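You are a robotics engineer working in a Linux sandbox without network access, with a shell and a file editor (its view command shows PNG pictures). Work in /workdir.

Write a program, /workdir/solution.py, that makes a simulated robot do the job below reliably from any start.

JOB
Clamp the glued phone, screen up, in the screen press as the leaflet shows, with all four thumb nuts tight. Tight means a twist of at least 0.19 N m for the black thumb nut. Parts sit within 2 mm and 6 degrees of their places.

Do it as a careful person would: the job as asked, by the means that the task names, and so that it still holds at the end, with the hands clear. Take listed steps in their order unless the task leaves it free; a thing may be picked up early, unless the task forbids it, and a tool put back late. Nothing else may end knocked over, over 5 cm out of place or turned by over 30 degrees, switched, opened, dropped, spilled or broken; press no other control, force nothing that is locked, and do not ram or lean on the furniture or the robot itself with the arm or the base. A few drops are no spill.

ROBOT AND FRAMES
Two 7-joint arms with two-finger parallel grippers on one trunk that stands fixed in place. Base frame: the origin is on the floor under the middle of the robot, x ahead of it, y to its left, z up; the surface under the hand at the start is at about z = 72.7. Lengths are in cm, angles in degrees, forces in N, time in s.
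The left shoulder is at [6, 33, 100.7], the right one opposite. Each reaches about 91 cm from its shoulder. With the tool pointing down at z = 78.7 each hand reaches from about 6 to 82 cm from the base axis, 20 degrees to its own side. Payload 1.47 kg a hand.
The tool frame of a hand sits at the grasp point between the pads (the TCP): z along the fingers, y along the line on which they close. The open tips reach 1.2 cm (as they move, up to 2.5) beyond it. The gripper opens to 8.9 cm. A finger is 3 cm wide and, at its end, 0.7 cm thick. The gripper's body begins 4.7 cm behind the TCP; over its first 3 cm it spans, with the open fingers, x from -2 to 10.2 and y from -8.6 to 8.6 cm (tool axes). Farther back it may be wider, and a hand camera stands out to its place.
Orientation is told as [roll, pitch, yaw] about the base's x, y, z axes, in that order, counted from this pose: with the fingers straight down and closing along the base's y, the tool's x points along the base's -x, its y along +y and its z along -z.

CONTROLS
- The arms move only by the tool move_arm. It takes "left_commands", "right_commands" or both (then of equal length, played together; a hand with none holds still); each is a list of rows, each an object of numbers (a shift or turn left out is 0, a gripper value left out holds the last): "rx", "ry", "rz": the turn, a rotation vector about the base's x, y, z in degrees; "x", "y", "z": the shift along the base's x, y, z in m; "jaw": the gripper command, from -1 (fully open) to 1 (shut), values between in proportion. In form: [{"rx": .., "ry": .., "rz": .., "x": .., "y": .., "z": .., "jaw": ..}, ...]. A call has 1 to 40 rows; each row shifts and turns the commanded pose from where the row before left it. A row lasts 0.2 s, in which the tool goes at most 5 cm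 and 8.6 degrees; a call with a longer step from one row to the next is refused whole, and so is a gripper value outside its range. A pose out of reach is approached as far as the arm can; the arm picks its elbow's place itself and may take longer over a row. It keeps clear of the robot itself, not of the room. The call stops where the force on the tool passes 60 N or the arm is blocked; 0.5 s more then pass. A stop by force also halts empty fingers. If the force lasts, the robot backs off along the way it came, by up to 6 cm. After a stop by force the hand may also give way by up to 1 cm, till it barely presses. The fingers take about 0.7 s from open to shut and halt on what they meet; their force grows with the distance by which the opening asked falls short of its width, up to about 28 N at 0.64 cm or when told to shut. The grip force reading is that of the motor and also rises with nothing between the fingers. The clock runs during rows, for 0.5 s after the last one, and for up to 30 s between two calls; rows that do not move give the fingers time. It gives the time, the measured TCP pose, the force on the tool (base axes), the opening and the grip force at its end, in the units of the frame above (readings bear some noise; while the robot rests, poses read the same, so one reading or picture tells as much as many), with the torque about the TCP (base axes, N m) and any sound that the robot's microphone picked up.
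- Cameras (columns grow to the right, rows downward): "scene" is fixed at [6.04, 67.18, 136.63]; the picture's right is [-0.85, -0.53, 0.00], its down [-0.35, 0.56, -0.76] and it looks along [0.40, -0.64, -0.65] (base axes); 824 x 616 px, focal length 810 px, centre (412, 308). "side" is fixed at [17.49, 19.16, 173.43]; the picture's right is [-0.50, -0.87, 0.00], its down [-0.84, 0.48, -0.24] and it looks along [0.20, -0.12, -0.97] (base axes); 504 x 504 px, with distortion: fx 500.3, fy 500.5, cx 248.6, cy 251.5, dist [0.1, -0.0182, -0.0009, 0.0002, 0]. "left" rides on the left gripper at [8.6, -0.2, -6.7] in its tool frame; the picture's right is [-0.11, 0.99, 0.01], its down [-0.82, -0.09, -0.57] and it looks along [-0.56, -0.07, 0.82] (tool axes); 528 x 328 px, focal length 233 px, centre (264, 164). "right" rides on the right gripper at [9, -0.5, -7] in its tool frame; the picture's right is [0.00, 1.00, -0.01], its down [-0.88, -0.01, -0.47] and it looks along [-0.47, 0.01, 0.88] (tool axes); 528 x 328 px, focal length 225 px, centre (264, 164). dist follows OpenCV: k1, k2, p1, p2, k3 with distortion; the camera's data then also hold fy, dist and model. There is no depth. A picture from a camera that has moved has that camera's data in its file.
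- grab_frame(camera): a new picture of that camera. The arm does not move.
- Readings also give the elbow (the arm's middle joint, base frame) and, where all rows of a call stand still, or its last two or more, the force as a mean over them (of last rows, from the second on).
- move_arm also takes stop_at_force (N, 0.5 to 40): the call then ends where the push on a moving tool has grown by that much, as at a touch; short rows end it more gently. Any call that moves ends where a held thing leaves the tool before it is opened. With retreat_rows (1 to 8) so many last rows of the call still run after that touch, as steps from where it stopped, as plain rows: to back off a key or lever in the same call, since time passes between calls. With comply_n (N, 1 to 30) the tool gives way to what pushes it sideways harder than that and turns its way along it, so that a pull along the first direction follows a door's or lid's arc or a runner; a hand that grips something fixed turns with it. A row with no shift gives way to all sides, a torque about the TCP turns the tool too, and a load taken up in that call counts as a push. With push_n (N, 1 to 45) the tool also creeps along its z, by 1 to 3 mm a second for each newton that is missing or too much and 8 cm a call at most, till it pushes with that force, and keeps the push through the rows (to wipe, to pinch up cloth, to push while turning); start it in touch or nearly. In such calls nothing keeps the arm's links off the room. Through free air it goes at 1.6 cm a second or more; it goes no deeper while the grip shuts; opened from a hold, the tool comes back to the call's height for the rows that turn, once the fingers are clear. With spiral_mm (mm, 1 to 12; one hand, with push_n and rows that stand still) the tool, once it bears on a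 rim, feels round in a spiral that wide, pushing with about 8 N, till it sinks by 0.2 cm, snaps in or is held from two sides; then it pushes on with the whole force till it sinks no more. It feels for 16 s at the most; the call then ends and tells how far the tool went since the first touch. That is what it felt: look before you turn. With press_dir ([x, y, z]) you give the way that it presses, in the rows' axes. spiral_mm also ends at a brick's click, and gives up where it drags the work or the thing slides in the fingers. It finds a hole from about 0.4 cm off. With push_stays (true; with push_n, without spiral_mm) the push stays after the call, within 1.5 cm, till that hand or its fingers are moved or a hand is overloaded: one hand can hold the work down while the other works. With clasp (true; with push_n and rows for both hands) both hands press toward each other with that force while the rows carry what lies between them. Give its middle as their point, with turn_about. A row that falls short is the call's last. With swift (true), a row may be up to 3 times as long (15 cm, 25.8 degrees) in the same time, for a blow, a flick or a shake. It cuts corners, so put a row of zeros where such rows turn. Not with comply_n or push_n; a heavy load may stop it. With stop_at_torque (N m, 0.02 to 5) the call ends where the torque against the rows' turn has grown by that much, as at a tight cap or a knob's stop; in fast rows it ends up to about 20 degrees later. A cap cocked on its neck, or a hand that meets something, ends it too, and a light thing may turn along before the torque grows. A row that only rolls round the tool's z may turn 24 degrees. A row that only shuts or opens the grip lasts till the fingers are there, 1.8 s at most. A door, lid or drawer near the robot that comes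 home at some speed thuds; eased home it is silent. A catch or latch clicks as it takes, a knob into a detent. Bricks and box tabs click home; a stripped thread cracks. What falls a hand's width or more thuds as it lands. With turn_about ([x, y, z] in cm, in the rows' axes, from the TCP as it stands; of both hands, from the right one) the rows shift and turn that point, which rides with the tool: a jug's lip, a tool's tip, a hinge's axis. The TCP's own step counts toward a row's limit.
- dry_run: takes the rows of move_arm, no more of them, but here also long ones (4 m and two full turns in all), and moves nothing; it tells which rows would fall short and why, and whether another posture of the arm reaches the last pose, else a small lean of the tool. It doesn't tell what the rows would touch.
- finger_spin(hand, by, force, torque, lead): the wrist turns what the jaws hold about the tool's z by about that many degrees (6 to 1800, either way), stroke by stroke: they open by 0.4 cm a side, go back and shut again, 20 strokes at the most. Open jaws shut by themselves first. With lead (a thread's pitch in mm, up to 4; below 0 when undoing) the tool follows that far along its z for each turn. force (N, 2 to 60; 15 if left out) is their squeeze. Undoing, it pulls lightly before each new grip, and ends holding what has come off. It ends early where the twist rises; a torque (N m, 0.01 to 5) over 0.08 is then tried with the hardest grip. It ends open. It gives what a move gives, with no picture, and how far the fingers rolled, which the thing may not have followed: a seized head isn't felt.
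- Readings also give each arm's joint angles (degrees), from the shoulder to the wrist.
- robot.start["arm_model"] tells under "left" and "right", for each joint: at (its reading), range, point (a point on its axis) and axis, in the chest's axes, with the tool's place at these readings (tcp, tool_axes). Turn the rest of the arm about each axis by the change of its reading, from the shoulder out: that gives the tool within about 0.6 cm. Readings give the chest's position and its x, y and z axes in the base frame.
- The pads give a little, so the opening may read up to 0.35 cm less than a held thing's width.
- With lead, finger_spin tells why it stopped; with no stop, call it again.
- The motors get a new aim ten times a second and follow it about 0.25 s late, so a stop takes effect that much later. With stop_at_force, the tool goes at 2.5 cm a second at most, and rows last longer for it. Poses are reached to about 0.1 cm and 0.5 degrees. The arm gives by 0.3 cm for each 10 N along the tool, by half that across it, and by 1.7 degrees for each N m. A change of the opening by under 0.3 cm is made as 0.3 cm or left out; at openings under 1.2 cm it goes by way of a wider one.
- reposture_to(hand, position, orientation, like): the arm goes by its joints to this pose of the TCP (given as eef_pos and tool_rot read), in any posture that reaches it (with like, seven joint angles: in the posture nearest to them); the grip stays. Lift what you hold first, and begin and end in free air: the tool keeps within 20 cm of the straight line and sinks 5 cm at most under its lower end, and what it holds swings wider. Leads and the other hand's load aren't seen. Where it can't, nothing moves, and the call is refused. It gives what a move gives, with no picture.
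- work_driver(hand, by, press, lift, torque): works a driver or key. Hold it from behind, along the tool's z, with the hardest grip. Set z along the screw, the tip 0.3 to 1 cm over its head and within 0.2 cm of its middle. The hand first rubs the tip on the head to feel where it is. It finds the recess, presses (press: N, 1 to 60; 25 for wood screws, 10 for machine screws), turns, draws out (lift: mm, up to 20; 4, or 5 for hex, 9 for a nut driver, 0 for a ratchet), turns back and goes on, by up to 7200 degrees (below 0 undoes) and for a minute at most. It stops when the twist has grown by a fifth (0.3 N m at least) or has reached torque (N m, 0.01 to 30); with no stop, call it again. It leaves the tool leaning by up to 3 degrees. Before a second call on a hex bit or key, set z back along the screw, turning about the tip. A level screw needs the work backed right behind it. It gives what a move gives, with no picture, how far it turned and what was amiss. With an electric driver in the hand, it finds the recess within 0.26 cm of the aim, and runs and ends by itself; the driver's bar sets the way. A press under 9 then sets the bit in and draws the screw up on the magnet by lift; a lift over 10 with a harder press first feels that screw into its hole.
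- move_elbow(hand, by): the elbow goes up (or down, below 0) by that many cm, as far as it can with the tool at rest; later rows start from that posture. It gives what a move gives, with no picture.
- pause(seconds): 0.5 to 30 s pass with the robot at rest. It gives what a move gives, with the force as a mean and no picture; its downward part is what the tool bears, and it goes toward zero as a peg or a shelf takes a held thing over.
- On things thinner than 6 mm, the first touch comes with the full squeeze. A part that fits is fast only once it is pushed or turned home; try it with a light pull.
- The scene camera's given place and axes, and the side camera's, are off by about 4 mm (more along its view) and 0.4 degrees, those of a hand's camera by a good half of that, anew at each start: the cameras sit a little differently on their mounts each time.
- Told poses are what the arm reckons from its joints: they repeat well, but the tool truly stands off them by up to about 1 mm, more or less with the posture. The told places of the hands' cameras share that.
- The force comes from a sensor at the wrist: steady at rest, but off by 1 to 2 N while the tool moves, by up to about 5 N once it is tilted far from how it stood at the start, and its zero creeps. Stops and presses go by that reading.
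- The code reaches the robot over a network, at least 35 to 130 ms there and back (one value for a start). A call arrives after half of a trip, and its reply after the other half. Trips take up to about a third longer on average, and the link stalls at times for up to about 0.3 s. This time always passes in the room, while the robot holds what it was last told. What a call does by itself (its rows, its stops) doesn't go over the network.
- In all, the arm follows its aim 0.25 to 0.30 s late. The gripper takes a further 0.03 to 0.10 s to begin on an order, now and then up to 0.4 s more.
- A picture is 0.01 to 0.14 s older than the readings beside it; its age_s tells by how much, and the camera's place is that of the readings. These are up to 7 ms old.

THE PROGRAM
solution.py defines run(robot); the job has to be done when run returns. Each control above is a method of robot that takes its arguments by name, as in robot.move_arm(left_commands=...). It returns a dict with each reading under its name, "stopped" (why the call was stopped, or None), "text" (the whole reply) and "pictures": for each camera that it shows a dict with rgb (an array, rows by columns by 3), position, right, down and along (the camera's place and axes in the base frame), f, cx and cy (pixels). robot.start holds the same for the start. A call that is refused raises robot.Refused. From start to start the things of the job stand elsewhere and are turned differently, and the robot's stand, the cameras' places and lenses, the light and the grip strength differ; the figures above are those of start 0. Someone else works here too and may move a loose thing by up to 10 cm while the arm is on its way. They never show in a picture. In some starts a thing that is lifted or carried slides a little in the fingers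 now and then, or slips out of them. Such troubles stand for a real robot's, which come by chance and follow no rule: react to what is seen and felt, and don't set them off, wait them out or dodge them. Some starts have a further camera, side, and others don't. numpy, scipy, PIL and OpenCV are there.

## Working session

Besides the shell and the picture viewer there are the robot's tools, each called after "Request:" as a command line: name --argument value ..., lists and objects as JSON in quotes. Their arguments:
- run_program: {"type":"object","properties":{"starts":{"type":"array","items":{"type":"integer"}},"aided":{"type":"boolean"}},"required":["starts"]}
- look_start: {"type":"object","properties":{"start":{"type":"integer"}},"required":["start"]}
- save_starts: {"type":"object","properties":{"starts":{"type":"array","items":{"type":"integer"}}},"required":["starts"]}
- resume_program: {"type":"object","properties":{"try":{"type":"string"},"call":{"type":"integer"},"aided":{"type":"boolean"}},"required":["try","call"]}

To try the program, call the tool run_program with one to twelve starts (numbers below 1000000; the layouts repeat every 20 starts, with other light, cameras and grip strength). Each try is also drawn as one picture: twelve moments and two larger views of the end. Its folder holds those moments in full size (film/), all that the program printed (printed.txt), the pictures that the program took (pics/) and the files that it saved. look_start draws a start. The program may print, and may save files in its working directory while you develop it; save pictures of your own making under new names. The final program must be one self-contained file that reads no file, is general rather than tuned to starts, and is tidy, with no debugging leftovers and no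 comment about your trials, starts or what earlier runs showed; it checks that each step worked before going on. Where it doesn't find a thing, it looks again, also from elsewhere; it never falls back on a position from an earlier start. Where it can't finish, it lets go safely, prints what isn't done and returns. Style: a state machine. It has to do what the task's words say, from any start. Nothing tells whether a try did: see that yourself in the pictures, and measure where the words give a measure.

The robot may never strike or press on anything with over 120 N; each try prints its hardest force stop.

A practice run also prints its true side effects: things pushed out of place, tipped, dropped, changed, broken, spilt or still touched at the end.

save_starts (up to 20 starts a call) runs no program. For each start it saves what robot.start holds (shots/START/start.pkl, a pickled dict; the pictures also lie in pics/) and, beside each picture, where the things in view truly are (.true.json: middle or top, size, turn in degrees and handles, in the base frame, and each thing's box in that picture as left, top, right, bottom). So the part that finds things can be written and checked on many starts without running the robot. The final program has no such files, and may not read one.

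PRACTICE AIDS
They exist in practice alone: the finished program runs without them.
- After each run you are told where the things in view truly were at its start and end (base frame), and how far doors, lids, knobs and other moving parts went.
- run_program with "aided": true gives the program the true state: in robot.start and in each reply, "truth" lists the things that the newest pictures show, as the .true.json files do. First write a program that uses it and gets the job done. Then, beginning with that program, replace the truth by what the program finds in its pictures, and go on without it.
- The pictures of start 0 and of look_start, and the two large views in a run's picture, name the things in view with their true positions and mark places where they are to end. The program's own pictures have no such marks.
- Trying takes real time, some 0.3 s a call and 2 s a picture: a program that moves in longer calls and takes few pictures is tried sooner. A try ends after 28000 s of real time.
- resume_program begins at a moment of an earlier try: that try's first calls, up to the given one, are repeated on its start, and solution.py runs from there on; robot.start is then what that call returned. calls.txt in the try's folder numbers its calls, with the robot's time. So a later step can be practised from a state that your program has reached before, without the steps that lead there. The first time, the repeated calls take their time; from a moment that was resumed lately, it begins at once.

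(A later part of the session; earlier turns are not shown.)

```bash
cd /workdir && wc -l src/*.py && cat src/p7_job.py
```

```text
  104 src/p1_geometry.py
  255 src/p2_models.py
  264 src/p3_vision.py
  278 src/p4_bench.py
  164 src/p5_arm.py
  213 src/p6_plan.py
  555 src/p7_job.py
 1833 total
# ---------------------------------------------------------------- the job

MAX_SETBACKS = 8  # in a row
MAX_SETBACKS = 3  #DBG
SEATED, TWIST = 0.09, 0.27  # N m: a nut has met its washer; it is tight, with some to spare


class State(Enum):
    SURVEY = auto()
    GAUGE = auto()
    CHOOSE = auto()
    SEARCH = auto()
    PICK = auto()
    SET_ASIDE = auto()
    INSERT = auto()
    PRESS_HOME = auto()
    TIGHTEN = auto()
    CHECK = auto()
    RECOVER = auto()
    FINISH = auto()
    END = auto()


class Job:
    """A state machine: each state is the method of its name, which gives the next state."""

    def __init__(self, robot):
        self.robot = robot
        self.arms = [Arm(robot, "left"), Arm(robot, "right")]
        self.arm = self.arms[0]  # the one at work; the other rests
        self.bench = self.move = None
        self.held = None  # the pose of the part in the hand, in the tool frame
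        self.slack = []  # the nuts on the studs that are yet to be proved tight
        self.setbacks = 0  # since the last step that worked

    def run(self, state=State.SURVEY):
        while state is not State.END:
            log("STATE", state.name, self.arm.readings.get("t"), time.strftime("%H:%M:%S")); checkpoint(self, state)  #DBG
            try:
                state = getattr(self, state.name.lower())()
            except (Setback, self.robot.Refused, ValueError, cv2.error) as trouble:
                print(f"{state.name.lower()}: {str(trouble)[:100]}")
                log("SETBACK", trouble, "" if isinstance(trouble, Setback) else __import__("traceback").format_exc())  #DBG
                self.setbacks += 1
                state = (State.END if state is State.FINISH else
                         State.RECOVER if self.setbacks < MAX_SETBACKS else State.FINISH)

    # ------------------------------------------------------------ means

    def aloft(self, pose):
        """The pose, raised till hand and part pass over the studs."""
        height = 15.0 if self.held is not None and self.move.part.kind == "pad" else 10.5
        return shifted(Z * max(0, self.bench.kit[2, 3] + height - pose[2, 3])) @ pose

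    def route(self, arm, start, goal):
        """Poses from the start to above the goal, over the kit and clear of the leaflet."""
        for back in (0, 7, 14):
            stops = [start, self.aloft(start), self.aloft(goal)]
            if back:
                stops[2:2] = [shifted(-X * back) @ stop for stop in stops[1:]]
            poses = [pose for a, b in zip(stops, stops[1:]) for pose in arm.between(a, b)]
            gaps = [gap_to(HAND_BOXES, carry(inverse(pose), self.bench.leaflet)) for pose in poses]
            if min(gaps) > min(2.0, gaps[0] - 0.1, gaps[-1] - 0.1):
                break
        return poses

    def travel(self, goal, width=None):
        stopped = self.arm.follow(self.route(self.arm, self.arm.pose, goal), width)
        self.arrive(self.aloft(goal), stopped)

    def approach(self, goal, width=None):
        """Go straight to a pose among the things, with nothing to be touched on the way."""
        self.arrive(goal, self.arm.go(goal, width, step=0.4, stop_at_force=5))

    def arrive(self, goal, stopped):
        pose = self.arm.pose
        if stopped or distance(pose, goal) > 0.6 or np.linalg.norm(turn_between(pose, goal)) > 3:
            log("short", place_of(pose), place_of(goal), turn_between(pose, goal), self.arm.read("joint angles"))  #DBG
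            raise Setback(stopped or "the hand fell short")

    def use(self, arm):
        if arm is not self.arm:
            self.travel(self.arm.home)
            self.arm = arm

    def look(self):
        return self.bench.balance(self.arm.look())

    def overview(self, arm, offset=0.0):
        """Pictures of this arm's half of the bench, from above."""
        self.use(arm)
        views = []
        for x, y in ((-16, 4), (-16, 26), (2, 24), (2, 4)):
            camera = place_of(self.bench.at(x + offset, (y + offset) * arm.side, 27))
            camera[1] = arm.side * max(arm.side * camera[1], -12)
            poses = [tool_pose(camera + X * dx, yaw, lean) @ shifted([-9, 0, 7]) for dx in (0, 4, -4, 8, -8)
                     for lean in (22, 12, 32, 0) for yaw in (180, 180 - 35 * arm.side)]
            pose = next((pose for pose in poses if Planner.strain(arm, pose) < 2.0), None)
            if pose is not None:
                self.travel(pose, FULL_OPEN)
                views.append(self.look())
        return views

    def sight_press(self, view, near, part):
        """Find the press anew behind a part, the most exactly about a place; tells if it's seen."""
        bench = self.bench
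        view = copy.copy(view)
        view.covers = view.covers + [(bench.shapes[p.kind], p.pose, 0.05) for p in bench.fitted + bench.loose]
        view.covers.append((bench.shapes[part.kind], part.pose, 0.15))
        for doubt, enough in ((1, 0.7), (3, 0.5)):
            found = fit(bench.press, bench.base, [view], np.array([0.25, 0.25, 0]) * doubt,
                        (0.15, 0.15, 0.8 * doubt), pivot=place_of(near))
            log("press", carry(found.pose @ inverse(bench.base), place_of(near)) - place_of(near), turn_between(bench.base, found.pose), found.score, round(found.length))  #DBG
            if found.score > enough:
                spot = carry(inverse(bench.base), place_of(near))
                bench.move_press(level(carry(found.pose, spot), yaw_of(found.pose)) @ shifted(-spot))
                return True
        return False

    def sight_held(self, view):
        """Measure how the part sits in the fingers, where it may have slid."""
        tool, kind = self.arm.pose, self.move.part.kind
        shape, guess = self.bench.shapes[kind], tool @ self.held
        if not self.has(kind):
            raise Setback(f"the {kind} has left the fingers")
        if kind == "pad":
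            return self.sight_pad(view)
        if kind == "mould":  # it gives in the grip
            shape = shape.scaled([1, self.arm.width / (WIDTHS[kind] * self.bench.scale), 1])
        still, slid = (fit(shape, guess, [view], shift, swing, kind, 0.005, tool[:3, :3], carry(tool, Z * 2))
                       for shift, swing in ((0.04, 0.4), ((0.5, 0.04, 0.4), (0.5, 6, 0.7))))
        log("held", *[x for f in (still, slid) for x in ((place_of(f.pose) - place_of(guess)) @ tool[:3, :3], turn_between(guess, f.pose) @ tool[:3, :3], f.score)])  #DBG
        if slid.score > max(still.score + 0.12, 0.6):
            log("SLID")  #DBG
            self.held = inverse(tool) @ slid.pose
        elif kind not in ROUND and still.score > 0.6:
            self.held = inverse(tool) @ still.pose

    def sight_pad(self, view):
        """The pad bends: only the hole in its short end tells how far it has slid."""
        guess, end = self.arm.pose @ self.held, copy.copy(self.bench.shapes["pad"])
        hole = np.sign(self.held[0, 0]) * HOLES[0][0] * self.bench.scale * X
        end.edges = end.edges[np.abs(end.edges[:, 0] - hole[0]) < 1.2]
        found = fit(end, shifted(-Z * 0.3) @ guess, [view], (0.4, 0.05, 0.4), (0, 8, 0.3), "pad",
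                    axes=guess[:3, :3], pivot=carry(guess, hole))
        slid = (carry(inverse(guess) @ found.pose, hole) - hole)[0]
        log("pad end", carry(inverse(guess) @ found.pose, hole) - hole, turn_between(guess, found.pose) @ guess[:3, :3], found.score)  #DBG
        if found.score < 0.6:
            raise Setback("the pad is not seen in the fingers")
        if abs(slid) > 0.3:
            self.held = self.held @ shifted(X * slid)

    def tool_for(self, goal):
        """The tool's pose that brings the held part to a pose."""
        part = self.arm.pose @ self.held
        turn = (swing_between(part[:3, 2], goal[:3, 2]) if self.move.part.kind in ROUND
                else turn_between(part, goal))
        return shifted(place_of(goal) - place_of(part)) @ turned(turn, place_of(part)) @ self.arm.pose

    def line_up(self, goal, height):
        """Bring the held part so high above its goal; gives the tool's pose for the goal."""
        bench, arm = self.bench, self.arm
        on_press = inverse(bench.base) @ goal
        for _ in range(4):
            view = self.look()
            self.sight_held(view)
            if distance(goal, bench.base) < 10:
                if not self.sight_press(view, goal, Part(self.move.part.kind, arm.pose @ self.held)):
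                    raise Setback("the press is not where it was seen")
                goal = bench.base @ on_press
            tool = self.tool_for(goal)
            above = shifted(Z * height) @ tool
            if distance(above, arm.pose) < 0.4 and np.linalg.norm(turn_between(above, arm.pose)) < 2:
                break
            self.approach(shifted(Z * max(0, arm.pose[2, 3] - above[2, 3] - 1)) @ above)
            self.approach(above)
        return tool

    def hover(self, tool):
        """Each move ends a little off: repeat till the part is exactly over its goal."""
        arm = self.arm
        leeway = [0.6, 0.6, 5 if self.move.part.kind in ROUND else 0.15]
        for _ in range(8):
            if (np.abs(turn_between(arm.pose, tool)) < leeway).all():
                break
            self.approach(shifted(Z * 0.3) @ tool @ turned(Z * 1.5))
            self.approach(tool)
        aim = place_of(tool @ self.held)
        for height in (0, 0.25) * 4:
            self.approach(shifted(aim + Z * height - place_of(arm.pose @ self.held)) @ arm.pose)
            if np.linalg.norm((aim - place_of(arm.pose @ self.held))[:2]) < 0.03:
                break

    def drape(self, tool):
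        """Lay the pad's long, hanging end down beyond its dowel and draw it over that."""
        back = -np.sign(self.held[0, 0]) * (tool @ self.held)[:3, 0]
        self.hover(shifted(Z * 5.5) @ tool)
        for out, up in ((3.2, 5.5), (3.0, 1.4), (0.3, 1.0)):
            self.approach(shifted(place_of(tool) + back * out + Z * up - place_of(self.arm.pose)) @ self.arm.pose)

    def touch(self, point, force):
        """Feel for a point with shut fingertips; gives how far above it they met something."""
        arm, tool = Planner(self.bench, self.arms, "dowel").touch(point, self.arm)
        self.use(arm)
        if distance(arm.pose, tool) > 2 or arm.width > 0.2:
            self.travel(tool)
            arm.set_width(0)
        self.approach(shifted(Z * 1.3) @ tool)
        if not arm.feel(shifted(-Z * 1.3) @ tool, force, 0.08):
            raise Setback("the fingertips met nothing")
        log("touch", arm.name, place_of(arm.pose) - place_of(tool), tool_yaw(tool), np.degrees(np.arcsin(tool[2, 0])))  #DBG
        return arm.pose[2, 3] - tool[2, 3]

    def grip(self, kind):
        """Shut the fingers on a part; tells whether they have it."""
        self.arm.set_width(WIDTHS[kind] * self.bench.scale - (0.6 if kind == "pad" else 0.8))
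        return self.has(kind)

    def has(self, kind):
        low, high = dict(pad=(-0.7, -0.3), mould=(-0.7, 0.2)).get(kind, (-0.4, 0.25))
        return low < self.arm.width - WIDTHS[kind] * self.bench.scale < high

    def release(self, kind):
        self.arm.set_width(WIDTHS[kind] * self.bench.scale + PLAY - 0.3)
        self.held = None

    def put_down(self, tool):
        """Lower the held part till it rests, at about this pose of the tool, and let go."""
        self.arm.feel(shifted(Z * 0.5) @ tool, 5, 0.4)
        self.arm.feel(shifted(-Z * 0.5) @ tool, 3, 0.06)
        log("put down", place_of(self.arm.pose) - place_of(tool))  #DBG
        self.release(self.move.part.kind)

    def rise(self):
        """Draw the hand straight up; tells whether it came free."""
        return not self.arm.feel(self.aloft(self.arm.pose), 12, 0.5)

    def empty_hand(self):
        """Put a held part back, or leave it where it sticks, and get the hand clear."""
        arm, move = self.arm, self.move
        if self.held is not None and self.has(move.part.kind) and self.rise():
            arm.follow(self.route(arm, arm.pose, move.pick))
            self.put_down(shifted(Z * (move.pick[2, 3] - arm.pose[2, 3])) @ arm.pose)
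        else:
            arm.set_width(arm.width + 1.0)
        self.held = None
        self.rise()

    def sweep(self, stroke, swift=True, **options):
        """Turn the hand round a stud, swiftly only if it is upright; gives why it was stopped."""
        if swift and stroke[0][2, 2] < -0.999:
            return self.arm.follow(stroke[3:-1:3] + stroke[-1:], swift=True, **options)
        return self.arm.follow(self.arm.between(self.arm.pose, stroke[0]) + stroke[1:], **options)

    def wring(self, nut, zero):
        """Turn the gripped nut bit by bit, up to the full twist; gives the twist that it bears."""
        arm, axis, start = self.arm, place_of(nut.pose), self.arm.pose
        twist = 0.0
        for _ in range(20):
            arm.follow([turned(-Z * np.clip(25 * (TWIST - twist), 1.5, 5), axis) @ arm.pose])
            twist = arm.twist_about(axis) - zero
            log("wring", turn_between(start, arm.pose)[2], twist, arm.read("force"), [l for l in arm.readings["text"].split("\n") if "sound" in l or "crack" in l])  #DBG
            if twist >= TWIST or turn_between(arm.pose, start)[2] > 40:
                break
        return twist

    def shows(self, part, height=0.0, leeway=0.25):
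        """Whether a picture, from here or else from aside, shows a part so high over its seat."""
        bench, kind, start = self.bench, part.kind, self.arm.pose
        if np.linalg.norm((start - part.pose)[:2, 3]) > 4:
            arm, start = Planner(bench, self.arms, kind).touch(place_of(part.pose) + 5 * Z, self.arm)
            self.use(arm)
        for way in (0 * X, -4 * X + 3 * Y, -4 * X - 3 * Y):
            self.travel(shifted(way) @ start)
            if kind not in ROUND:
                self.arm.set_width(FULL_OPEN)
            view = self.look()
            if not self.sight_press(view, part.pose, part):
                continue
            seat = shifted(Z * height) @ bench.seat(kind, part.seat)
            doubt = dict(nut=(0.03, 0.03, 0.3), pad=(0.4, 0.3, 0)).get(kind, (0.2, 0.2, 0))
            found = fit(bench.shapes[kind], seat, [view], doubt, 1.0, kind)
            log("check", kind, place_of(found.pose) - place_of(seat), turn_between(seat, found.pose), found.score, self.arm.readings["t"])  #DBG
            if found.score > (0.78 if kind == "pad" else 0.62) and distance(found.pose, seat) < leeway:
                return True
        return False

    # ------------------------------------------------------------ states

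    def survey(self):
        """Calibrate the cameras, and find the kit, the leaflet and the table."""
        for arm in self.arms:
            way = place_of(arm.home) - 7 * arm.side * Y - place_of(arm.pose)
            arm.follow([shifted(way * s) @ arm.pose for s in spread(0, 1, 4 / (1 + np.linalg.norm(way)))[1:]])
        for arm in self.arms:
            arm.unwind()
        views = []
        for arm in self.arms:
            shots = []
            for x, y, lean, width in ((56, 26, 25, FULL_OPEN), (58, 8, 30, 1.2), (50, 2, 15, 4.0), (46, 16, 10, 6.5)):
                arm.go(tool_pose([x, y * arm.side, 103], 180, lean), width)
                shots.append((arm.picture(), arm.pose, arm.width))
            arm.go(arm.home)
            arm.calibrate(shots)
            views += [arm.view_of(*shot) for shot in shots]
        bench = Bench.find(views)
        if bench is None or not bench.find_leaflet(views[1::4]):
            raise Setback("the press or its leaflet is not to be seen")
        log("bench", place_of(bench.kit), yaw_of(bench.kit), bench.scale)  #DBG
        bench.find_table([bench.balance(view) for view in views])
        self.bench = bench
        return State.GAUGE

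    def gauge(self):
        """Feel how high the press is; close pictures then tell its size."""
        bench = self.bench
        bench.kit = bench.base = shifted(Z * self.touch(place_of(bench.at(-2, 0, 0)), 3)) @ bench.kit
        views = []
        for way in ([0, 0, 7], [-2, 0, 5]):
            self.travel(shifted(way) @ self.arm.pose)
            self.arm.set_width(FULL_OPEN)
            views.append(self.look())
        found = fit(bench.press, bench.kit, views, (0.3, 0.3, 0), (0.2, 0.2, 0.5), stretch=0.02, pivot=place_of(bench.kit))
        if found.score < 0.6:
            raise Setback("the press is not where it was seen")
        bench.kit = bench.base = level(place_of(found.pose), yaw_of(found.pose))
        bench.set_scale(bench.scale * found.scale)
        bench.gauged = True
        log("bench", place_of(bench.kit), yaw_of(bench.kit), bench.scale, found.score)  #DBG
        return State.SEARCH

    def search(self):
        """Look over the whole bench, each time from other places."""
        offset = (0, -4, 4)[self.setbacks % 3]
        arms = sorted(self.arms, key=lambda arm: arm is not self.arm)
        views = [view for arm in arms for view in self.overview(arm, offset)]
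        self.bench.find_again(views)
        self.bench.take_stock(views)
        return State.CHOOSE

    def choose(self):
        """Decide which part goes next, with which hand and grip."""
        kind = self.bench.due
        if self.slack or kind is None:
            return State.TIGHTEN if self.slack else State.FINISH
        planner = Planner(self.bench, self.arms, kind)
        parts = [part for part in self.bench.loose if part.kind == kind]
        for part in parts:
            if self.bench.seat_of(part) is not None:
                self.move = Move(part, seat=self.bench.seat_of(part))
                return State.PRESS_HOME if kind == "dowel" else State.CHECK
        chance = np.random.default_rng(self.setbacks)  # after setbacks, other ways get their turn

        def rank(move):
            return move.cost + 0.3 * (move.arm is not self.arm) + chance.uniform(0, 2 * max(self.setbacks - 1, 0))

        for relays in range(3):
            moves = [move for part in parts for move in planner.moves(part, relays)]
            for move in sorted(moves, key=rank)[:8]:
                self.use(move.arm)
                poses = (self.route(move.arm, move.arm.pose, move.pick) + [move.pick] * 3
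                         + self.route(move.arm, move.pick, move.place) + [move.place])
                if move.arm.can_follow(poses):
                    self.move = move
                    log("MOVE", kind, move.arm.name, move.cost, "relays", relays, self.bench.middle(move.part), "yaw/lean", np.array([tool_yaw(move.pick) % 360, np.degrees(np.arcsin(move.pick[2, 0])), tool_yaw(move.place) % 360, np.degrees(np.arcsin(move.place[2, 0]))]).round(), "seat", move.seat)  #DBG
                    return State.PICK
        raise Setback(f"no {kind} is within reach" if parts else f"no {kind} is to be seen")

    def pick(self):
        """Measure the part from close by, grip it and lift it."""
        arm, bench, move = self.arm, self.bench, self.move
        part, width = move.part, WIDTHS[move.part.kind] * bench.scale
        grasp = inverse(part.pose) @ move.pick
        upright = turned(Y * max(0, -np.degrees(np.arcsin(move.pick[2, 0]))))
        self.travel(move.pick @ upright, min(width + 3, FULL_OPEN))
        views = []
        for doubt, height in ((2.0, 3.0), (0.7, None)):
            views.append(self.look())
            seen = bench.measure(part, bench.blind(part.kind, views), doubt)
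            latest = bench.measure(seen, bench.blind(part.kind, views[-1:]), 0.3)
            log("seen", bench.middle(seen) - bench.middle(part), tilt_of(seen.pose), np.array(seen.detail), bench.middle(latest) - bench.middle(seen), latest.quality)  #DBG
            if latest.quality < 0.8 * SURE:
                raise Setback(f"the {part.kind} is not where it was seen")
            part.pose = seen.pose
            if height:
                self.approach(shifted(Z * height) @ part.pose @ grasp @ upright)
        tool = part.pose @ grasp
        self.approach(shifted(Z * 2.5) @ tool, width + PLAY)
        arm.feel(tool, 4, 0.25)
        log("down", place_of(arm.pose) - place_of(tool))  #DBG
        if distance(arm.pose, tool) > 0.3:
            raise Setback(f"something is in the way of the fingers at the {part.kind}")
        if not self.grip(part.kind):
            raise Setback(f"the fingers did not get the {part.kind}")
        log("grip", arm.width - width, arm.read("grip_force"), arm.read("force"))  #DBG
        move.pick = arm.pose
        miss = inverse(arm.pose) @ tool  # across the pads, the grip has made up for it
        self.held = (shifted(place_of(miss) * [1, 0, 1]) @ turned(Y * turn_between(np.eye(4), miss))
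                     @ inverse(grasp))
        bench.loose.remove(part)
        if arm.shift(Z * 1.5, 0.4) or not self.has(part.kind):
            raise Setback(f"the {part.kind} did not come up")
        return State.SET_ASIDE if move.seat is None else State.INSERT

    def set_aside(self):
        """Put the part down where it can be taken with another grip or hand."""
        move = self.move
        self.travel(move.place)
        self.put_down(self.line_up(move.goal, 1.2))
        self.bench.loose.append(Part(move.part.kind, move.goal))
        self.arm.shift(Z * 3)
        return State.CHOOSE

    def insert(self):
        """Lower the part onto its seat; where it meets a rim, feel round for the way in."""
        arm, move = self.arm, self.move
        kind = move.part.kind
        self.travel(move.place)
        depth = self.bench.entry(kind) - move.goal[2, 3]
        tool = self.line_up(move.goal, depth + (5.5 if kind == "pad" else 0.8))
        if kind == "pad":
            self.drape(shifted(Z * depth) @ tool)

        def height():
            return arm.pose[2, 3] - tool[2, 3]

        def note(n): log(n, place_of(arm.pose @ self.held) - place_of(tool @ self.held), turn_between(tool, arm.pose), "depth", depth, arm.read("force"), arm.readings["t"])  #DBG
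        rings = dict(mould=[0.08], plate=[0.08], phone=[0.07, 0.14]).get(kind, [])
        for nudge in np.vstack([0 * X] + [compass(6) * radius for radius in rings]):
            if nudge.any():
                arm.shift(Z * 0.5)
            self.hover(shifted(nudge + Z * (depth + 0.3)) @ tool)
            arm.bear_down(3, 2.0)
            note("entry")  #DBG
            if height() < depth - 0.2:
                break
            arm.picture()  #DBG
        else:
            arm.bear_down(10, 0.6, spiral_mm=3)
            note("spiral")  #DBG
        enough = dict(dowel=depth - 0.17, nut=THREAD + 0.3).get(kind, 0.25)
        if kind != "dowel" and height() > enough - 0.1:
            arm.bear_down(5, 1.6 + 0.8 * height(), comply_n=2)
            note("sunk")  #DBG
        if kind in ("sleeve", "plate") and height() > 0.2:  # the studs are thicker below the thread
            arm.bear_down(10, 0.6, spiral_mm=2)
            note("ledge")  #DBG
        if height() > enough:
            arm.picture()  #DBG
            raise Setback(f"the {kind} did not go down")
        self.release(kind)
        arm.shift(Z * 3, 1.0)
        return State.PRESS_HOME if kind in ("dowel", "pad") else State.CHECK

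    def press_home(self):
        """Press on a dowel, which may sit tighter than the fingers hold it, or on the pad's ends."""
        bench, kind = self.bench, self.move.part.kind
        for number in [self.move.seat] if kind == "dowel" else range(len(HOLES)):
            top = carry(bench.seat("dowel", number), Z * HEIGHTS["dowel"] * bench.scale)
            height = self.touch(top, 4)
            for _ in range(3 if kind == "dowel" else 0):
                if height < 0.08:
                    break
                self.arm.bear_down(45, 5, comply_n=1)
                self.arm.bear_down(1, 2.5, comply_n=1)
                self.arm.shift(Z * 1.2)
                height = self.touch(top, 4)
            if abs(height) > 0.22:
                raise Setback(f"the {kind} is not home")
        return State.CHECK

    def check(self):
        """Count the part as fitted if it is seen in its place; a dowel has been felt there."""
        bench, move = self.bench, self.move
        kind = move.part.kind
        part = Part(kind, bench.seat(kind, move.seat), seat=move.seat)
        if not (kind == "dowel" or (self.shows(part, THREAD, 0.5) if kind == "nut" else self.shows(part))):
            raise Setback(f"the {kind} is not seen in its place")
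        bench.fitted.append(part)
        bench.move_press(bench.base)
        if kind == "nut":  # after the last one, the others are tried once more
            nuts = [other for other in bench.fitted if other.kind == kind]
            self.slack = [part] if bench.due else nuts[::-1]
        self.setbacks = 0
        return State.CHOOSE

    def tighten(self):
        """Run a nut down stroke by stroke, till it stands against the full twist."""
        nut = self.slack[0]
        for arm, stroke in Planner(self.bench, self.arms, "nut").strokes(nut, self.arm):
            self.use(arm)
            if arm.can_follow(self.route(arm, arm.pose, stroke[0]) + stroke):
                break
        else:
            raise Setback("a nut is out of reach")
        self.travel(stroke[0], WIDTHS["nut"] * self.bench.scale + PLAY)
        self.approach(stroke[0])
        seated, advance = nut.snug, PITCH * NOTCH * (len(stroke) - 1) / 360
        for _ in range(6 + int(1.6 * THREAD / advance)):
            zero = arm.twist_about(place_of(nut.pose))
            if not self.grip("nut"):
                self.slack.remove(nut)
                self.bench.fitted.remove(nut)
                raise Setback("the nut is not on its stud")
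            if seated:
                twist = self.wring(nut, zero)
                if twist >= TWIST:
                    break
                seated = twist > SEATED
            else:
                sunk = [shifted(-Z * (0.06 + PITCH * NOTCH * n / 360)) @ tool for n, tool in enumerate(stroke)]
                nut.run += advance
                seated = bool(self.sweep(sunk, nut.run < 0.96 * THREAD, stop_at_torque=SEATED))
                log("stroke", place_of(arm.pose) - place_of(sunk[-1]), round(tool_yaw(arm.pose) % 360), arm.read("force"), arm.twist_about(place_of(nut.pose)) - zero, arm.width, arm.readings["t"])  #DBG
            self.release("nut")
            reached = np.argmin([np.linalg.norm(turn_between(arm.pose, tool)) for tool in stroke])
            self.arrive(stroke[0], self.sweep(stroke[reached::-1]))
        else:
            raise Setback("the nut does not get tight")
        self.release("nut")
        arm.shift(Z * 2, 1.0)
        if not (nut.snug or self.shows(nut)):
            raise Setback("the nut is not down on its washer")
        nut.snug = True
        self.slack.remove(nut)
        self.setbacks = 0
        return State.CHOOSE

    def recover(self):
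        """Try once more with a part that is still held; else empty the hand and look again."""
        if self.bench is None:
            return State.SURVEY
        if (self.held is not None and self.move.seat is not None and self.setbacks % 2
                and self.has(self.move.part.kind) and self.rise()):
            return State.INSERT
        self.empty_hand()
        return State.SEARCH if self.bench.gauged else State.SURVEY

    def finish(self):
        """Tell what is left undone, and take the hands away."""
        if self.bench is None:
            print("Not done: the press was not found, so nothing is fitted.")
            return State.END
        undone = [f"{len(seats)} x {kind} to fit" for kind in ORDER if (seats := self.bench.free_seats(kind))]
        undone += [f"{len(self.slack)} x nut to prove tight"] * bool(self.slack)
        print(f"Not done: {', '.join(undone)}." if undone else "The phone is clamped.")
        self.empty_hand()
        self.travel(self.arm.home)
        return State.END


def run(robot):
    robot = Counted(robot)  #DBG
    if RESUME: return resume(robot)  #DBG
    Job(robot).run()
```

```bash
cd /workdir && cat src/p4_bench.py; cat build.sh sm.sh lg.sh; cat dev.py; cat dbg.py src/dbg.py 2>/dev/null
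```

```text
# ---------------------------------------------------------------- the bench

ORDER = dict(dowel=2, mould=1, phone=1, pad=1, sleeve=4, plate=1, washer=4, nut=4)
ROUND = ("dowel", "sleeve", "washer", "nut")
SURE = 0.5  # the quality of a match from which on a part counts as seen
CELL = 0.2  # of the charts in which parts are sought
# The patch of colour by which a part is noticed: half sizes (or radius, 0), and its heights.
PATCHES = dict(mould=(7.9, 2.8, [0.4]), phone=(4.83, 2.5, [0.76]), pad=(7.9, 2.7, [0.5]),
               nut=(0.6, 0, [1.45, 2.0]), plate=(2.86, 0.71, [1.9, 2.6]),
               sleeve=(0.85, 0, [0.9]), washer=(1.05, 0, [0.3]), dowel=(0.45, 0, [0.4, 1.8]))
LOOKALIKES = dict(pad=["phone"], plate=["phone", "pad", "nut"], nut=["phone", "pad"],
                  washer=["phone"], dowel=["nut", "sleeve"])


@dataclass(eq=False)
class Part:
    kind: str
    pose: np.ndarray
    quality: float = 1.0
    seat: int = None  # which of its kind's seats it has
    run: float = 0.0  # of a nut: how far it has been turned down its thread
    snug: bool = False  # and whether it has been tightened


class Bench:
    """What is known of the kit, the leaflet and the parts."""

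    def __init__(self, kit, scale):
        self.leaflet = self.table = None
        self.gauged = False  # whether its height has been felt
        self.loose, self.fitted = [], []
        self.kit = self.base = kit  # the poses of the tray and of the press that stands on it
        self.set_scale(scale)

    def set_scale(self, scale):
        self.scale = scale
        self.press = press_shape().scaled(scale)
        self.tray = tray_shape().add(holders_shape()).scaled(scale)
        self.shapes = {kind: part_shape(kind).scaled(scale) for kind in ORDER}

    def move_press(self, pose):
        self.base = level([*pose[:2, 3], self.base[2, 3]], yaw_of(pose))
        for part in self.fitted:
            part.pose = self.seat(part.kind, part.seat)

    @classmethod
    def find(cls, views):
        """The bench, if the pictures show the tray with the press on it."""
        cell = 0.5
        xs, ys = np.arange(10, 100, cell), np.arange(-80, 70, cell)
        grid = lattice(xs, ys, [TABLE_GUESS + 0.8]).reshape(len(xs), len(ys), 3)
        green, yellow = chart_of(views, "table", grid), chart_of(views, "dowel", grid)
        layers = list(itertools.product(range(-30, 31, 2), (0.97, 1.0, 1.03)))
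        scores = np.array([0.5 * stands_out(yellow, LABEL, yaw, 1.5, cell / size)
                           - stands_out(green, TRAY, yaw, 2.0, cell / size)
                           for yaw, size in layers])
        for layer, row, column in peaks(scores, 0.1, 5, 6):
            yaw, size = layers[layer]
            guess = level(grid[row, column] - Z * TRAY_TOP, yaw)
            both = tray_shape().add(press_shape())
            kit = fit(both.scaled(size), guess, views, (0.7, 0.9, 0.7), (0, 0, 1.2),
                      stretch=0.015, slack=0.7)
            size *= kit.scale
            kit = fit(both.scaled(size), kit.pose, views, 0.3, (0, 0, 0.4), stretch=0.01, slack=0.7)
            size *= kit.scale
            press = fit(press_shape().scaled(size), kit.pose, views, 0.05, 0.1, slack=0.7)
            if min(press.score, kit.score) > 0.6:
                return cls(kit.pose, size)
        return None

    def find_again(self, views):
        """Follow the tray and the press, should they have been pushed."""
        def followed(shape, pose):
            for reach in (0, 10):
                ways = lattice(spread(-reach, reach, 2.5), spread(-reach, reach, 2.5), [0])
                best = max((fit(shape, shifted(way) @ pose, views, (0.7, 0.7, 0), (0, 0, 2 + reach / 2),
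                                slack=0.7) for way in ways), key=lambda f: f.score)
                if best.score > 0.6:
                    moved = distance(best.pose, pose) + abs(turn_between(pose, best.pose)[2]) / 4
                    log("again", moved, best.score, reach)  #DBG
                    return best.pose if moved > 0.5 else pose
            return pose

        self.kit = followed(tray_shape().scaled(self.scale), self.kit)
        self.move_press(followed(self.press, self.base))

    def at(self, x, y, z):
        """The pose of a place on the tray, given at scale 1."""
        return self.kit @ shifted(self.scale * np.array([x, y, z]))

    def on_press(self, x, y, z):
        return self.base @ shifted(self.scale * np.array([x, y, z]))

    def seat(self, kind, number):
        """The pose in which a part is to end."""
        below = dict(phone=["mould"], pad=["mould", "phone"], plate=["sleeve"],
                     washer=["sleeve", "plate"], nut=["sleeve", "plate", "washer"])
        height = sum(HEIGHTS[other] for other in below.get(kind, ()))
        if kind == "dowel":
            return self.on_press(*HOLES[number], -HOLE_DEPTH)
        return self.on_press(*(STUDS[number] if kind in ROUND else (0, 0)), height)

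    def entry(self, kind):
        """The height of a part's underside where it first meets what guides it to its seat."""
        dowels = HEIGHTS["dowel"] - HOLE_DEPTH
        return self.at(0, 0, dict(dowel=0, mould=dowels, phone=0.76, pad=dowels).get(kind, STUD_TOP))[2, 3]

    def free_seats(self, kind):
        taken = [part.seat for part in self.fitted if part.kind == kind]
        return [number for number in range(ORDER[kind]) if number not in taken]

    @property
    def due(self):
        """The kind of part that the leaflet calls for next."""
        return next((kind for kind in ORDER if self.free_seats(kind)), None)

    def seat_of(self, part):
        """The number of the free seat in or on which a round part stands, else None."""
        for number in self.free_seats(part.kind) if part.kind in ROUND and tilt_of(part.pose) < 10 else ():
            way = place_of(part.pose) - place_of(self.seat(part.kind, number))
            if np.linalg.norm(way[:2]) < 0.4 and way[2] < dict(dowel=1.0, nut=1.2).get(part.kind, 0.3):
                return number
        return None

    def obstacles(self, but=None):
        clouds = [self.cloud(part) for part in self.fitted + self.loose if part is not but]
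        return np.vstack([carry(self.kit, self.tray.cloud), carry(self.base, self.press.cloud),
                          self.leaflet] + clouds)

    def middle(self, part):
        return carry(part.pose, Z * HEIGHTS[part.kind] * self.scale / 2)

    def cloud(self, part):
        return carry(part.pose, self.shapes[part.kind].cloud)

    def balance(self, view):
        """Tell a picture the colour that the bare tray has in it."""
        x, y, hx, hy = TRAY
        spots = lattice(spread(x - hx + 1, x + hx - 1, 1), spread(y - hy + 1, y + hy - 1, 1),
                        [TRAY_TOP])
        spots = spots[(spots[:, 0] < -10) | (np.abs(spots[:, 1] + 8) < 1) | (spots[:, 1] < -26)
                      | (np.abs(spots[:, 1] - 8) < 1) | (spots[:, 0] > 10)]
        colours = view.colours(carry(self.kit, spots * self.scale))
        if len(colours) > 30:
            view.grey = np.median(colours, axis=0)
        return view

    def ground(self, points, parts=(), least=2.0):
        """The height at these points of the faces that are at least twice so wide."""
        height = np.full(len(points), self.at(0, 0, TABLE_TOP)[2, 3])
        things = [(self.tray, self.kit), (self.press, self.base)]
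        for shape, pose in things + [(self.shapes[p.kind], p.pose) for p in parts]:
            local = carry(inverse(pose), points)[:, :2]
            for solid in shape.solids[shape.solids[:, 3:5].min(1) > least]:
                over = (np.abs(local - solid[:2]) < solid[3:5]).all(1)
                height[over] = np.maximum(height[over], pose[2, 3] + solid[2] + solid[5])
        return height

    def find_leaflet(self, views):
        guesses = [self.at(x, y, TABLE_TOP + 0.4) @ turned(Z * yaw)
                   for x in (15, 19) for y in spread(-15, 15, 6) for yaw in (-14, -7, 0, 7, 14)]
        card = leaflet_shape()
        fits = [fit(card, guess, views, (1.2, 1.8, 0), (0, 0, 2.2), stretch=0.03,
                    pivot=place_of(guess), slack=0.7) for guess in guesses]
        best = max(fits, key=lambda f: f.score * np.sqrt(f.length))
        self.leaflet = carry(best.pose, card.cloud * best.scale)
        return best.score > 0.6

    def patch(self, part):
        """Points that outline the part's patch of colour."""
        hx, hy, _ = PATCHES[part.kind]
        cloud = self.shapes[part.kind].cloud
        if part.kind in ("phone", "plate"):
            heights = [HEIGHTS[part.kind], cloud[:, 2].max() / self.scale]
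            cloud = lattice([-hx, hx], [-hy, hy], heights) * self.scale
        return carry(part.pose, cloud)

    def settled(self, kind, pose):
        """The pose put exactly on what is under it; None where it rests on something unknown."""
        cloud = self.shapes[kind].cloud
        if tilt_of(pose) < (4.0 if kind in ROUND else 1.5):
            pose = level(place_of(pose), yaw_of(pose))
        points = carry(pose, np.vstack([cloud, [0, 0, 0]]))
        gap = (points[:, 2] - self.ground(points, self.fitted, 0.6 if kind == "washer" else 2)).min()
        return shifted(-Z * gap) @ pose if abs(gap) < 0.35 else None

    def measure(self, part, views, doubt=1.0):
        """The part as it lies in the pictures, from a guess that is about right."""
        kind, shape = part.kind, self.shapes[part.kind]
        lying = tilt_of(part.pose) > 45
        rise = 0.08 if kind in ("dowel", "sleeve") else 0.3
        tilt = dict(nut=4.0, plate=2.0, washer=1.0, dowel=0.0, sleeve=0.0).get(kind, 1.0)
        yaw = 10.0 if lying else 0.0 if kind in ROUND else 4.0
        found = fit(shape, part.pose, views, (0.2 * doubt, 0.2 * doubt, rise),
                    (tilt, tilt, yaw * doubt), kind, slack=0.5)
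        rest = self.settled(kind, found.pose)
        if rest is not None:
            found = fit(shape, rest, views, (0.12, 0.12, 0), (0, 0, yaw / 8), kind, stretch=0.01, slack=0.5)
        part = Part(kind, found.pose)
        colour = overlap(views, kind, self.patch(part))
        outline = max(found.score, colour) if kind in ("dowel", "sleeve") else found.score  # they gleam
        part.quality = outline ** 2 * min(colour / 0.7, 1)
        part.detail = (found.score, colour)  #DBG
        return part

    def blind(self, kind, views):
        """The views without the known things that look like this kind."""
        x, y, hx, hy = LABEL
        outlines = [self.leaflet] + [self.cloud(p) for p in self.loose
                                     if p.kind in LOOKALIKES.get(kind, ())]
        if kind in ("dowel", "washer"):
            corners = lattice([x - hx, x + hx], [y - hy, y + hy], [TRAY_TOP])
            outlines.append(carry(self.kit, corners * self.scale))
        return [view.without(outlines) for view in views]

    def area(self):
        """A grid of points on the table all round the kit."""
        xs, ys = np.arange(-36, 28, CELL), np.arange(-56, 56, CELL)
        return carry(self.at(0, 0, TABLE_TOP), lattice(xs, ys, [0])).reshape(len(xs), len(ys), 3)

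    def find_table(self, views):
        """Note over which points of the area the table lies."""
        green = (chart_of(views, "table", self.area()) > 0.5).astype(np.uint8)
        green = cv2.morphologyEx(green, cv2.MORPH_OPEN, np.ones((9, 9)))
        hull = cv2.convexHull(cv2.findNonZero(green))
        self.table = cv2.fillConvexPoly(green, hull, 1)

    def search(self, kind, views):
        """The parts of a kind that the pictures show, the surest first."""
        hx, hy, heights = PATCHES[kind]
        views, grid = self.blind(kind, views), self.area()
        points = grid.reshape(-1, 3)
        points[:, 2] = self.ground(points, self.fitted + self.loose * (kind in ROUND))
        if kind == "washer":
            for peg in (place_of(self.at(x, y, RISER_TOP)) for x, y in WASHER_PEGS):
                points[np.linalg.norm((points - peg)[:, :2], axis=1) < 2, 2] = peg[2]
        sign = -1 if kind == "nut" else 1  # a nut is noticed by its bright middle
        charts = [sign * chart_of(views, kind, grid + Z * height) for height in heights]
        layers = list(itertools.product(charts, [0] if kind in ROUND else range(0, 180, 10)))
        scores = np.array([stands_out(chart, (0, 0, hx, hy), yaw, 0.7, CELL / self.scale)
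                           for chart, yaw in layers]) * cv2.dilate(self.table, np.ones((15, 15)))
        parts = []
        for layer, row, column in peaks(scores, 0.25, 9, ORDER[kind] + 8):
            rest = level(grid[row, column], yaw_of(self.kit) + layers[layer][1])
            guesses = [Part(kind, rest)]
            if kind == "phone":
                guesses = [Part(kind, rest @ turned(Z * a) @ shifted(X * 0.2)) for a in (0, 180)]
            elif kind in ("dowel", "sleeve"):
                radius, _, length = self.shapes[kind].cloud.max(0)
                lying = shifted(Z * radius) @ turned(Y * 90) @ shifted(-Z * length / 2)
                guesses.append(max((Part(kind, rest @ turned(Z * a) @ shifted(X * b) @ lying)
                                    for a in range(0, 180, 20) for b in (-0.6, 0, 0.6)),
                                   key=lambda p: overlap(views, kind, self.patch(p))))
            parts.append(max((self.measure(g, views) for g in guesses), key=lambda p: p.quality))
            parts[-1].peak = scores[layer, row, column]  #DBG
        for number in self.free_seats(kind) if kind == self.due and kind in ROUND else ():
            seat = shifted(Z * THREAD * (kind == "nut")) @ self.seat(kind, number)
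            parts += [self.measure(Part(kind, shifted(Z * up) @ seat), views) for up in (0, 0.4)]
        found = []
        for part in sorted(parts, key=lambda p: -p.quality):
            if part.quality > SURE and all(np.linalg.norm(self.middle(part) - self.middle(p)) > 1.5 for p in found):
                found.append(part)
        return found

    def take_stock(self, views):
        """Find all the parts that are still loose."""
        self.loose = []
        for kind in PATCHES:
            wanted = len(self.free_seats(kind))
            if wanted:
                alike = (kind, "dowel") if kind == self.due else ROUND
                fitted = [self.middle(part) for part in self.fitted if part.kind in alike]
                found = [part for part in self.search(kind, views) if all(
                    np.linalg.norm((self.middle(part) - other)[:2]) > 1.2 for other in fitted)]
                self.loose += found[:wanted]
                log("stock", kind, *[f"{self.middle(p)} t{tilt_of(p.pose):.0f} q{p.quality:.2f}" for p in found])  #DBG


#!/bin/bash
# [R=checkpoint] build.sh [extra.py] : debug build
cd /workdir
cat src/p1*.py dbg.py src/p[2-9]*.py $1 > solution.py
if [ -n "$R" ]; then sed -i "s#^RESUME = None#RESUME = '/workdir/$(ls $R | tail -1)'#" solution.py; fi
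python -m py_compile solution.py
#!/bin/bash
# summary of the last (or given) batch
n=${1:-$(ls /workdir/runs | tail -1 | cut -c1-3)}
for d in /workdir/runs/${n}_*; do echo "== $(basename $d) $(grep STATE $d/log.txt | sed -n '1p;$p' | tr '\n' ' ')"; grep "SETBACK\|SLID\|dry" $d/log.txt | cut -c1-150; done
#!/bin/bash
d=${1:-$(ls /workdir/runs | tail -1)}
grep -v "STATE\|the force on the tool changed" /workdir/runs/$d/log.txt | sed 's/; the commanded pose.*//; s/  */ /g; s/\[ /[/g; s/ \]/]/g' | cut -c1-190
import glob,pickle,json,os,sys,time
exec(''.join(open(f).read() for f in sorted(glob.glob('/workdir/src/p*.py'))))
exec(open('/workdir/dbg.py').read())
from montage import montage
np.set_printoptions(precision=2,suppress=True,linewidth=200)
def overlay(view,items,size=None,pad=12,k=2):
    P=[]
    for shape,pose in items:
        e=shape.edges_from((inverse(pose)@view.pose)[:3,3],view.focal);p=carry(pose,e[:,:3]);P.append(view.project(p[view.sees(p)]))
    im=np.clip(view.image[...,::-1],0,255).astype(np.uint8);lo=np.zeros(2)
    if size and len(P[0]):
        lo=np.maximum(P[0].min(0)-pad,0).astype(int);hi=(P[0].max(0)+pad).astype(int);im=im[lo[1]:hi[1],lo[0]:hi[0]]
    if size: k=size/max(im.shape)
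    im=cv2.resize(im,None,fx=k,fy=k,interpolation=cv2.INTER_CUBIC)
    for j,uv in enumerate(P):
        for q in (uv-lo+.5)*k: cv2.circle(im,(int(q[0]),int(q[1])),1 if k>3 else 0,[(0,255,255),(255,0,255),(0,255,0)][j%3],-1)
    return im
DOWN_=np.diag([-1.,1.,-1.,1.])
def toolpose(rd,h):
    p=shifted(rd[h+'_eef_pos']);p[:3,:3]=Rotation.from_euler('xyz',rd[h+'_tool_rot'],degrees=True).as_matrix();return p@DOWN_
def load(pattern):
    out=[]
    for f in sorted(glob.glob(pattern)):
        d=pickle.load(open(f,'rb'));(h,p),=d['pictures'].items();out.append((h,p,d['last']))
    return out
def calib(D):
    M=inverse(toolpose(D[0][2],D[0][0]))@camera_pose(D[0][1])
    F=fit([finger_outline(rd[h+'_width']) for h,p,rd in D],np.eye(4),[View(p,M) for h,p,rd in D],(0.15,0.15,0.3),0.15,axes=M[:3,:3],pivot=place_of(M),slack=0.1,noise=1.0)
    return inverse(M)@inverse(F.pose)@M
def mkviews(D,E):
    V=[]
    for h,p,rd in D:
        v=View(p,camera_pose(p)@E);v.covers.append((finger_shape(rd[h+'_width']),toolpose(rd,h),0.15));V.append(v)
    return V
def survey(s):
    V=[]
    for c in 'lr':
        D=load(f'runs/006_start{s}/{c}?.pkl');V+=mkviews(D,calib(D))
    return V
NAMES={'brass dowel':'dowel','blue mould':'mould','glued phone':'phone','foam pad':'pad','clear pressure plate':'plate','red stop sleeve':'sleeve','white washer':'washer','black thumb nut':'nut'}
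def truth(s):
    T={}
    for f in glob.glob(f'shots/{s}/pics/*.true.json'):
        for t in json.load(open(f))['things']:
            if t['name'] in NAMES: T[tuple(t['centre'])]=t
    return list(T.values())
def bench(s):
    V=survey(s);kit,sc=pickle.load(open(f'tmp/kit{s}.pkl','rb'))
    kit[2,3]={1:74.6,5:72.9,8:74.42,9:72.92,10:73.2,13:74.27}[s]+1.335*sc-.15
    k=fit(tray_shape().add(press_shape()).scaled(sc),kit,V,(.2,.2,0),(0,0,.3),stretch=.01,slack=1.)
    B=Bench(k.pose,sc*k.scale)
    for v in V: B.balance(v)
    return B,V
def log(*a): print(*a)
def ckpt(run,call):
    f=[f for f in sorted(glob.glob(f'runs/{run}/c[0-9]*.pkl')) if int(os.path.basename(f)[1:5])<=call][-1]
    return unpickle(f)[0]
def viewat(job,run,call):
    (h,p,rd),=load(f'runs/{run}/v{call:04d}.pkl');a=job.arms[h=='right'];a.readings=rd;job.arm=a
    return job.bench.balance(a.view_of(p,a.pose,a.width))
def zoom(v,items,centre,half=30,k=8):
    u=np.clip(v.project(np.array([centre]))[0].round().astype(int),half,v.size-half);im=cv2.resize(v.image[u[1]-half:u[1]+half,u[0]-half:u[0]+half,::-1].astype(np.uint8),None,fx=k,fy=k,interpolation=cv2.INTER_CUBIC)
    for j,(S,P) in enumerate(items):
        e=carry(P,S.edges_from((inverse(P)@v.pose)[:3,3],v.focal)[:,:3])
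        for w in (v.project(e[v.sees(e)])-u+half+.5)*k: cv2.circle(im,(int(w[0]),int(w[1])),1,[(0,255,255),(255,0,255),(0,255,0)][j%3],-1)
    return im
import pickle, time, os
np.set_printoptions(precision=2, suppress=True, linewidth=250)
CALLS = [0]
def log(*a):
    with open("log.txt", "a") as f:
        print(f"[{CALLS[0]}]", *[round(float(x), 3) if isinstance(x, (float, np.floating)) else x for x in a], file=f)
class Counted:
    def __init__(s, r):
        s.r, s.start, s.Refused, s.last = r, r.start, r.Refused, r.start
    def __getattr__(s, n):
        if n.startswith('__'): raise AttributeError(n)
        def f(**k):
            CALLS[0] += 1
            o = getattr(s.r, n)(**k)
            if n == "grab_frame":
                pickle.dump(dict(o, last={k: v for k, v in s.last.items() if k != "pictures"}), open(f"v{CALLS[0]:04d}.pkl", "wb"))
            elif n != "dry_run":
                s.last = o
                if o["stopped"]: log("  stop:", o["stopped"][:170])
            return o
        return f
RESUME = None
def checkpoint(job, state):
    r = job.robot
    for o in [job] + job.arms: o.robot = None
    for a in job.arms: a.readings = {k: v for k, v in a.readings.items() if k != "pictures"}
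    class P(pickle.Pickler):
        def persistent_id(s, o):
            return o.__name__ if isinstance(o, type) and globals().get(o.__name__) is o else None
    P(open(f"c{CALLS[0]:04d}_{state.name}.pkl", "wb")).dump((job, state.name, CALLS[0]))
    for o in [job] + job.arms: o.robot = r
def unpickle(f):
    class U(pickle.Unpickler):
        def persistent_load(s, n): return globals()[n]
    return U(open(f, "rb")).load()
def restore(robot):
    job, state, CALLS[0] = unpickle(RESUME)
    for o in [job] + job.arms: o.robot = robot
    for a in job.arms: a.readings = robot.start if "left_eef_pos" in robot.start else a.readings
    return job, State[state]
def resume(robot):
    job, state = restore(robot)
    job.run(state)
def resume(robot):
    job, state = restore(robot)
    job.bench.set_scale(job.bench.scale); vars(job.bench).setdefault('base', job.bench.kit)
    for k, v in vars(Job(robot)).items(): vars(job).setdefault(k, v)
    job.run(state)
```

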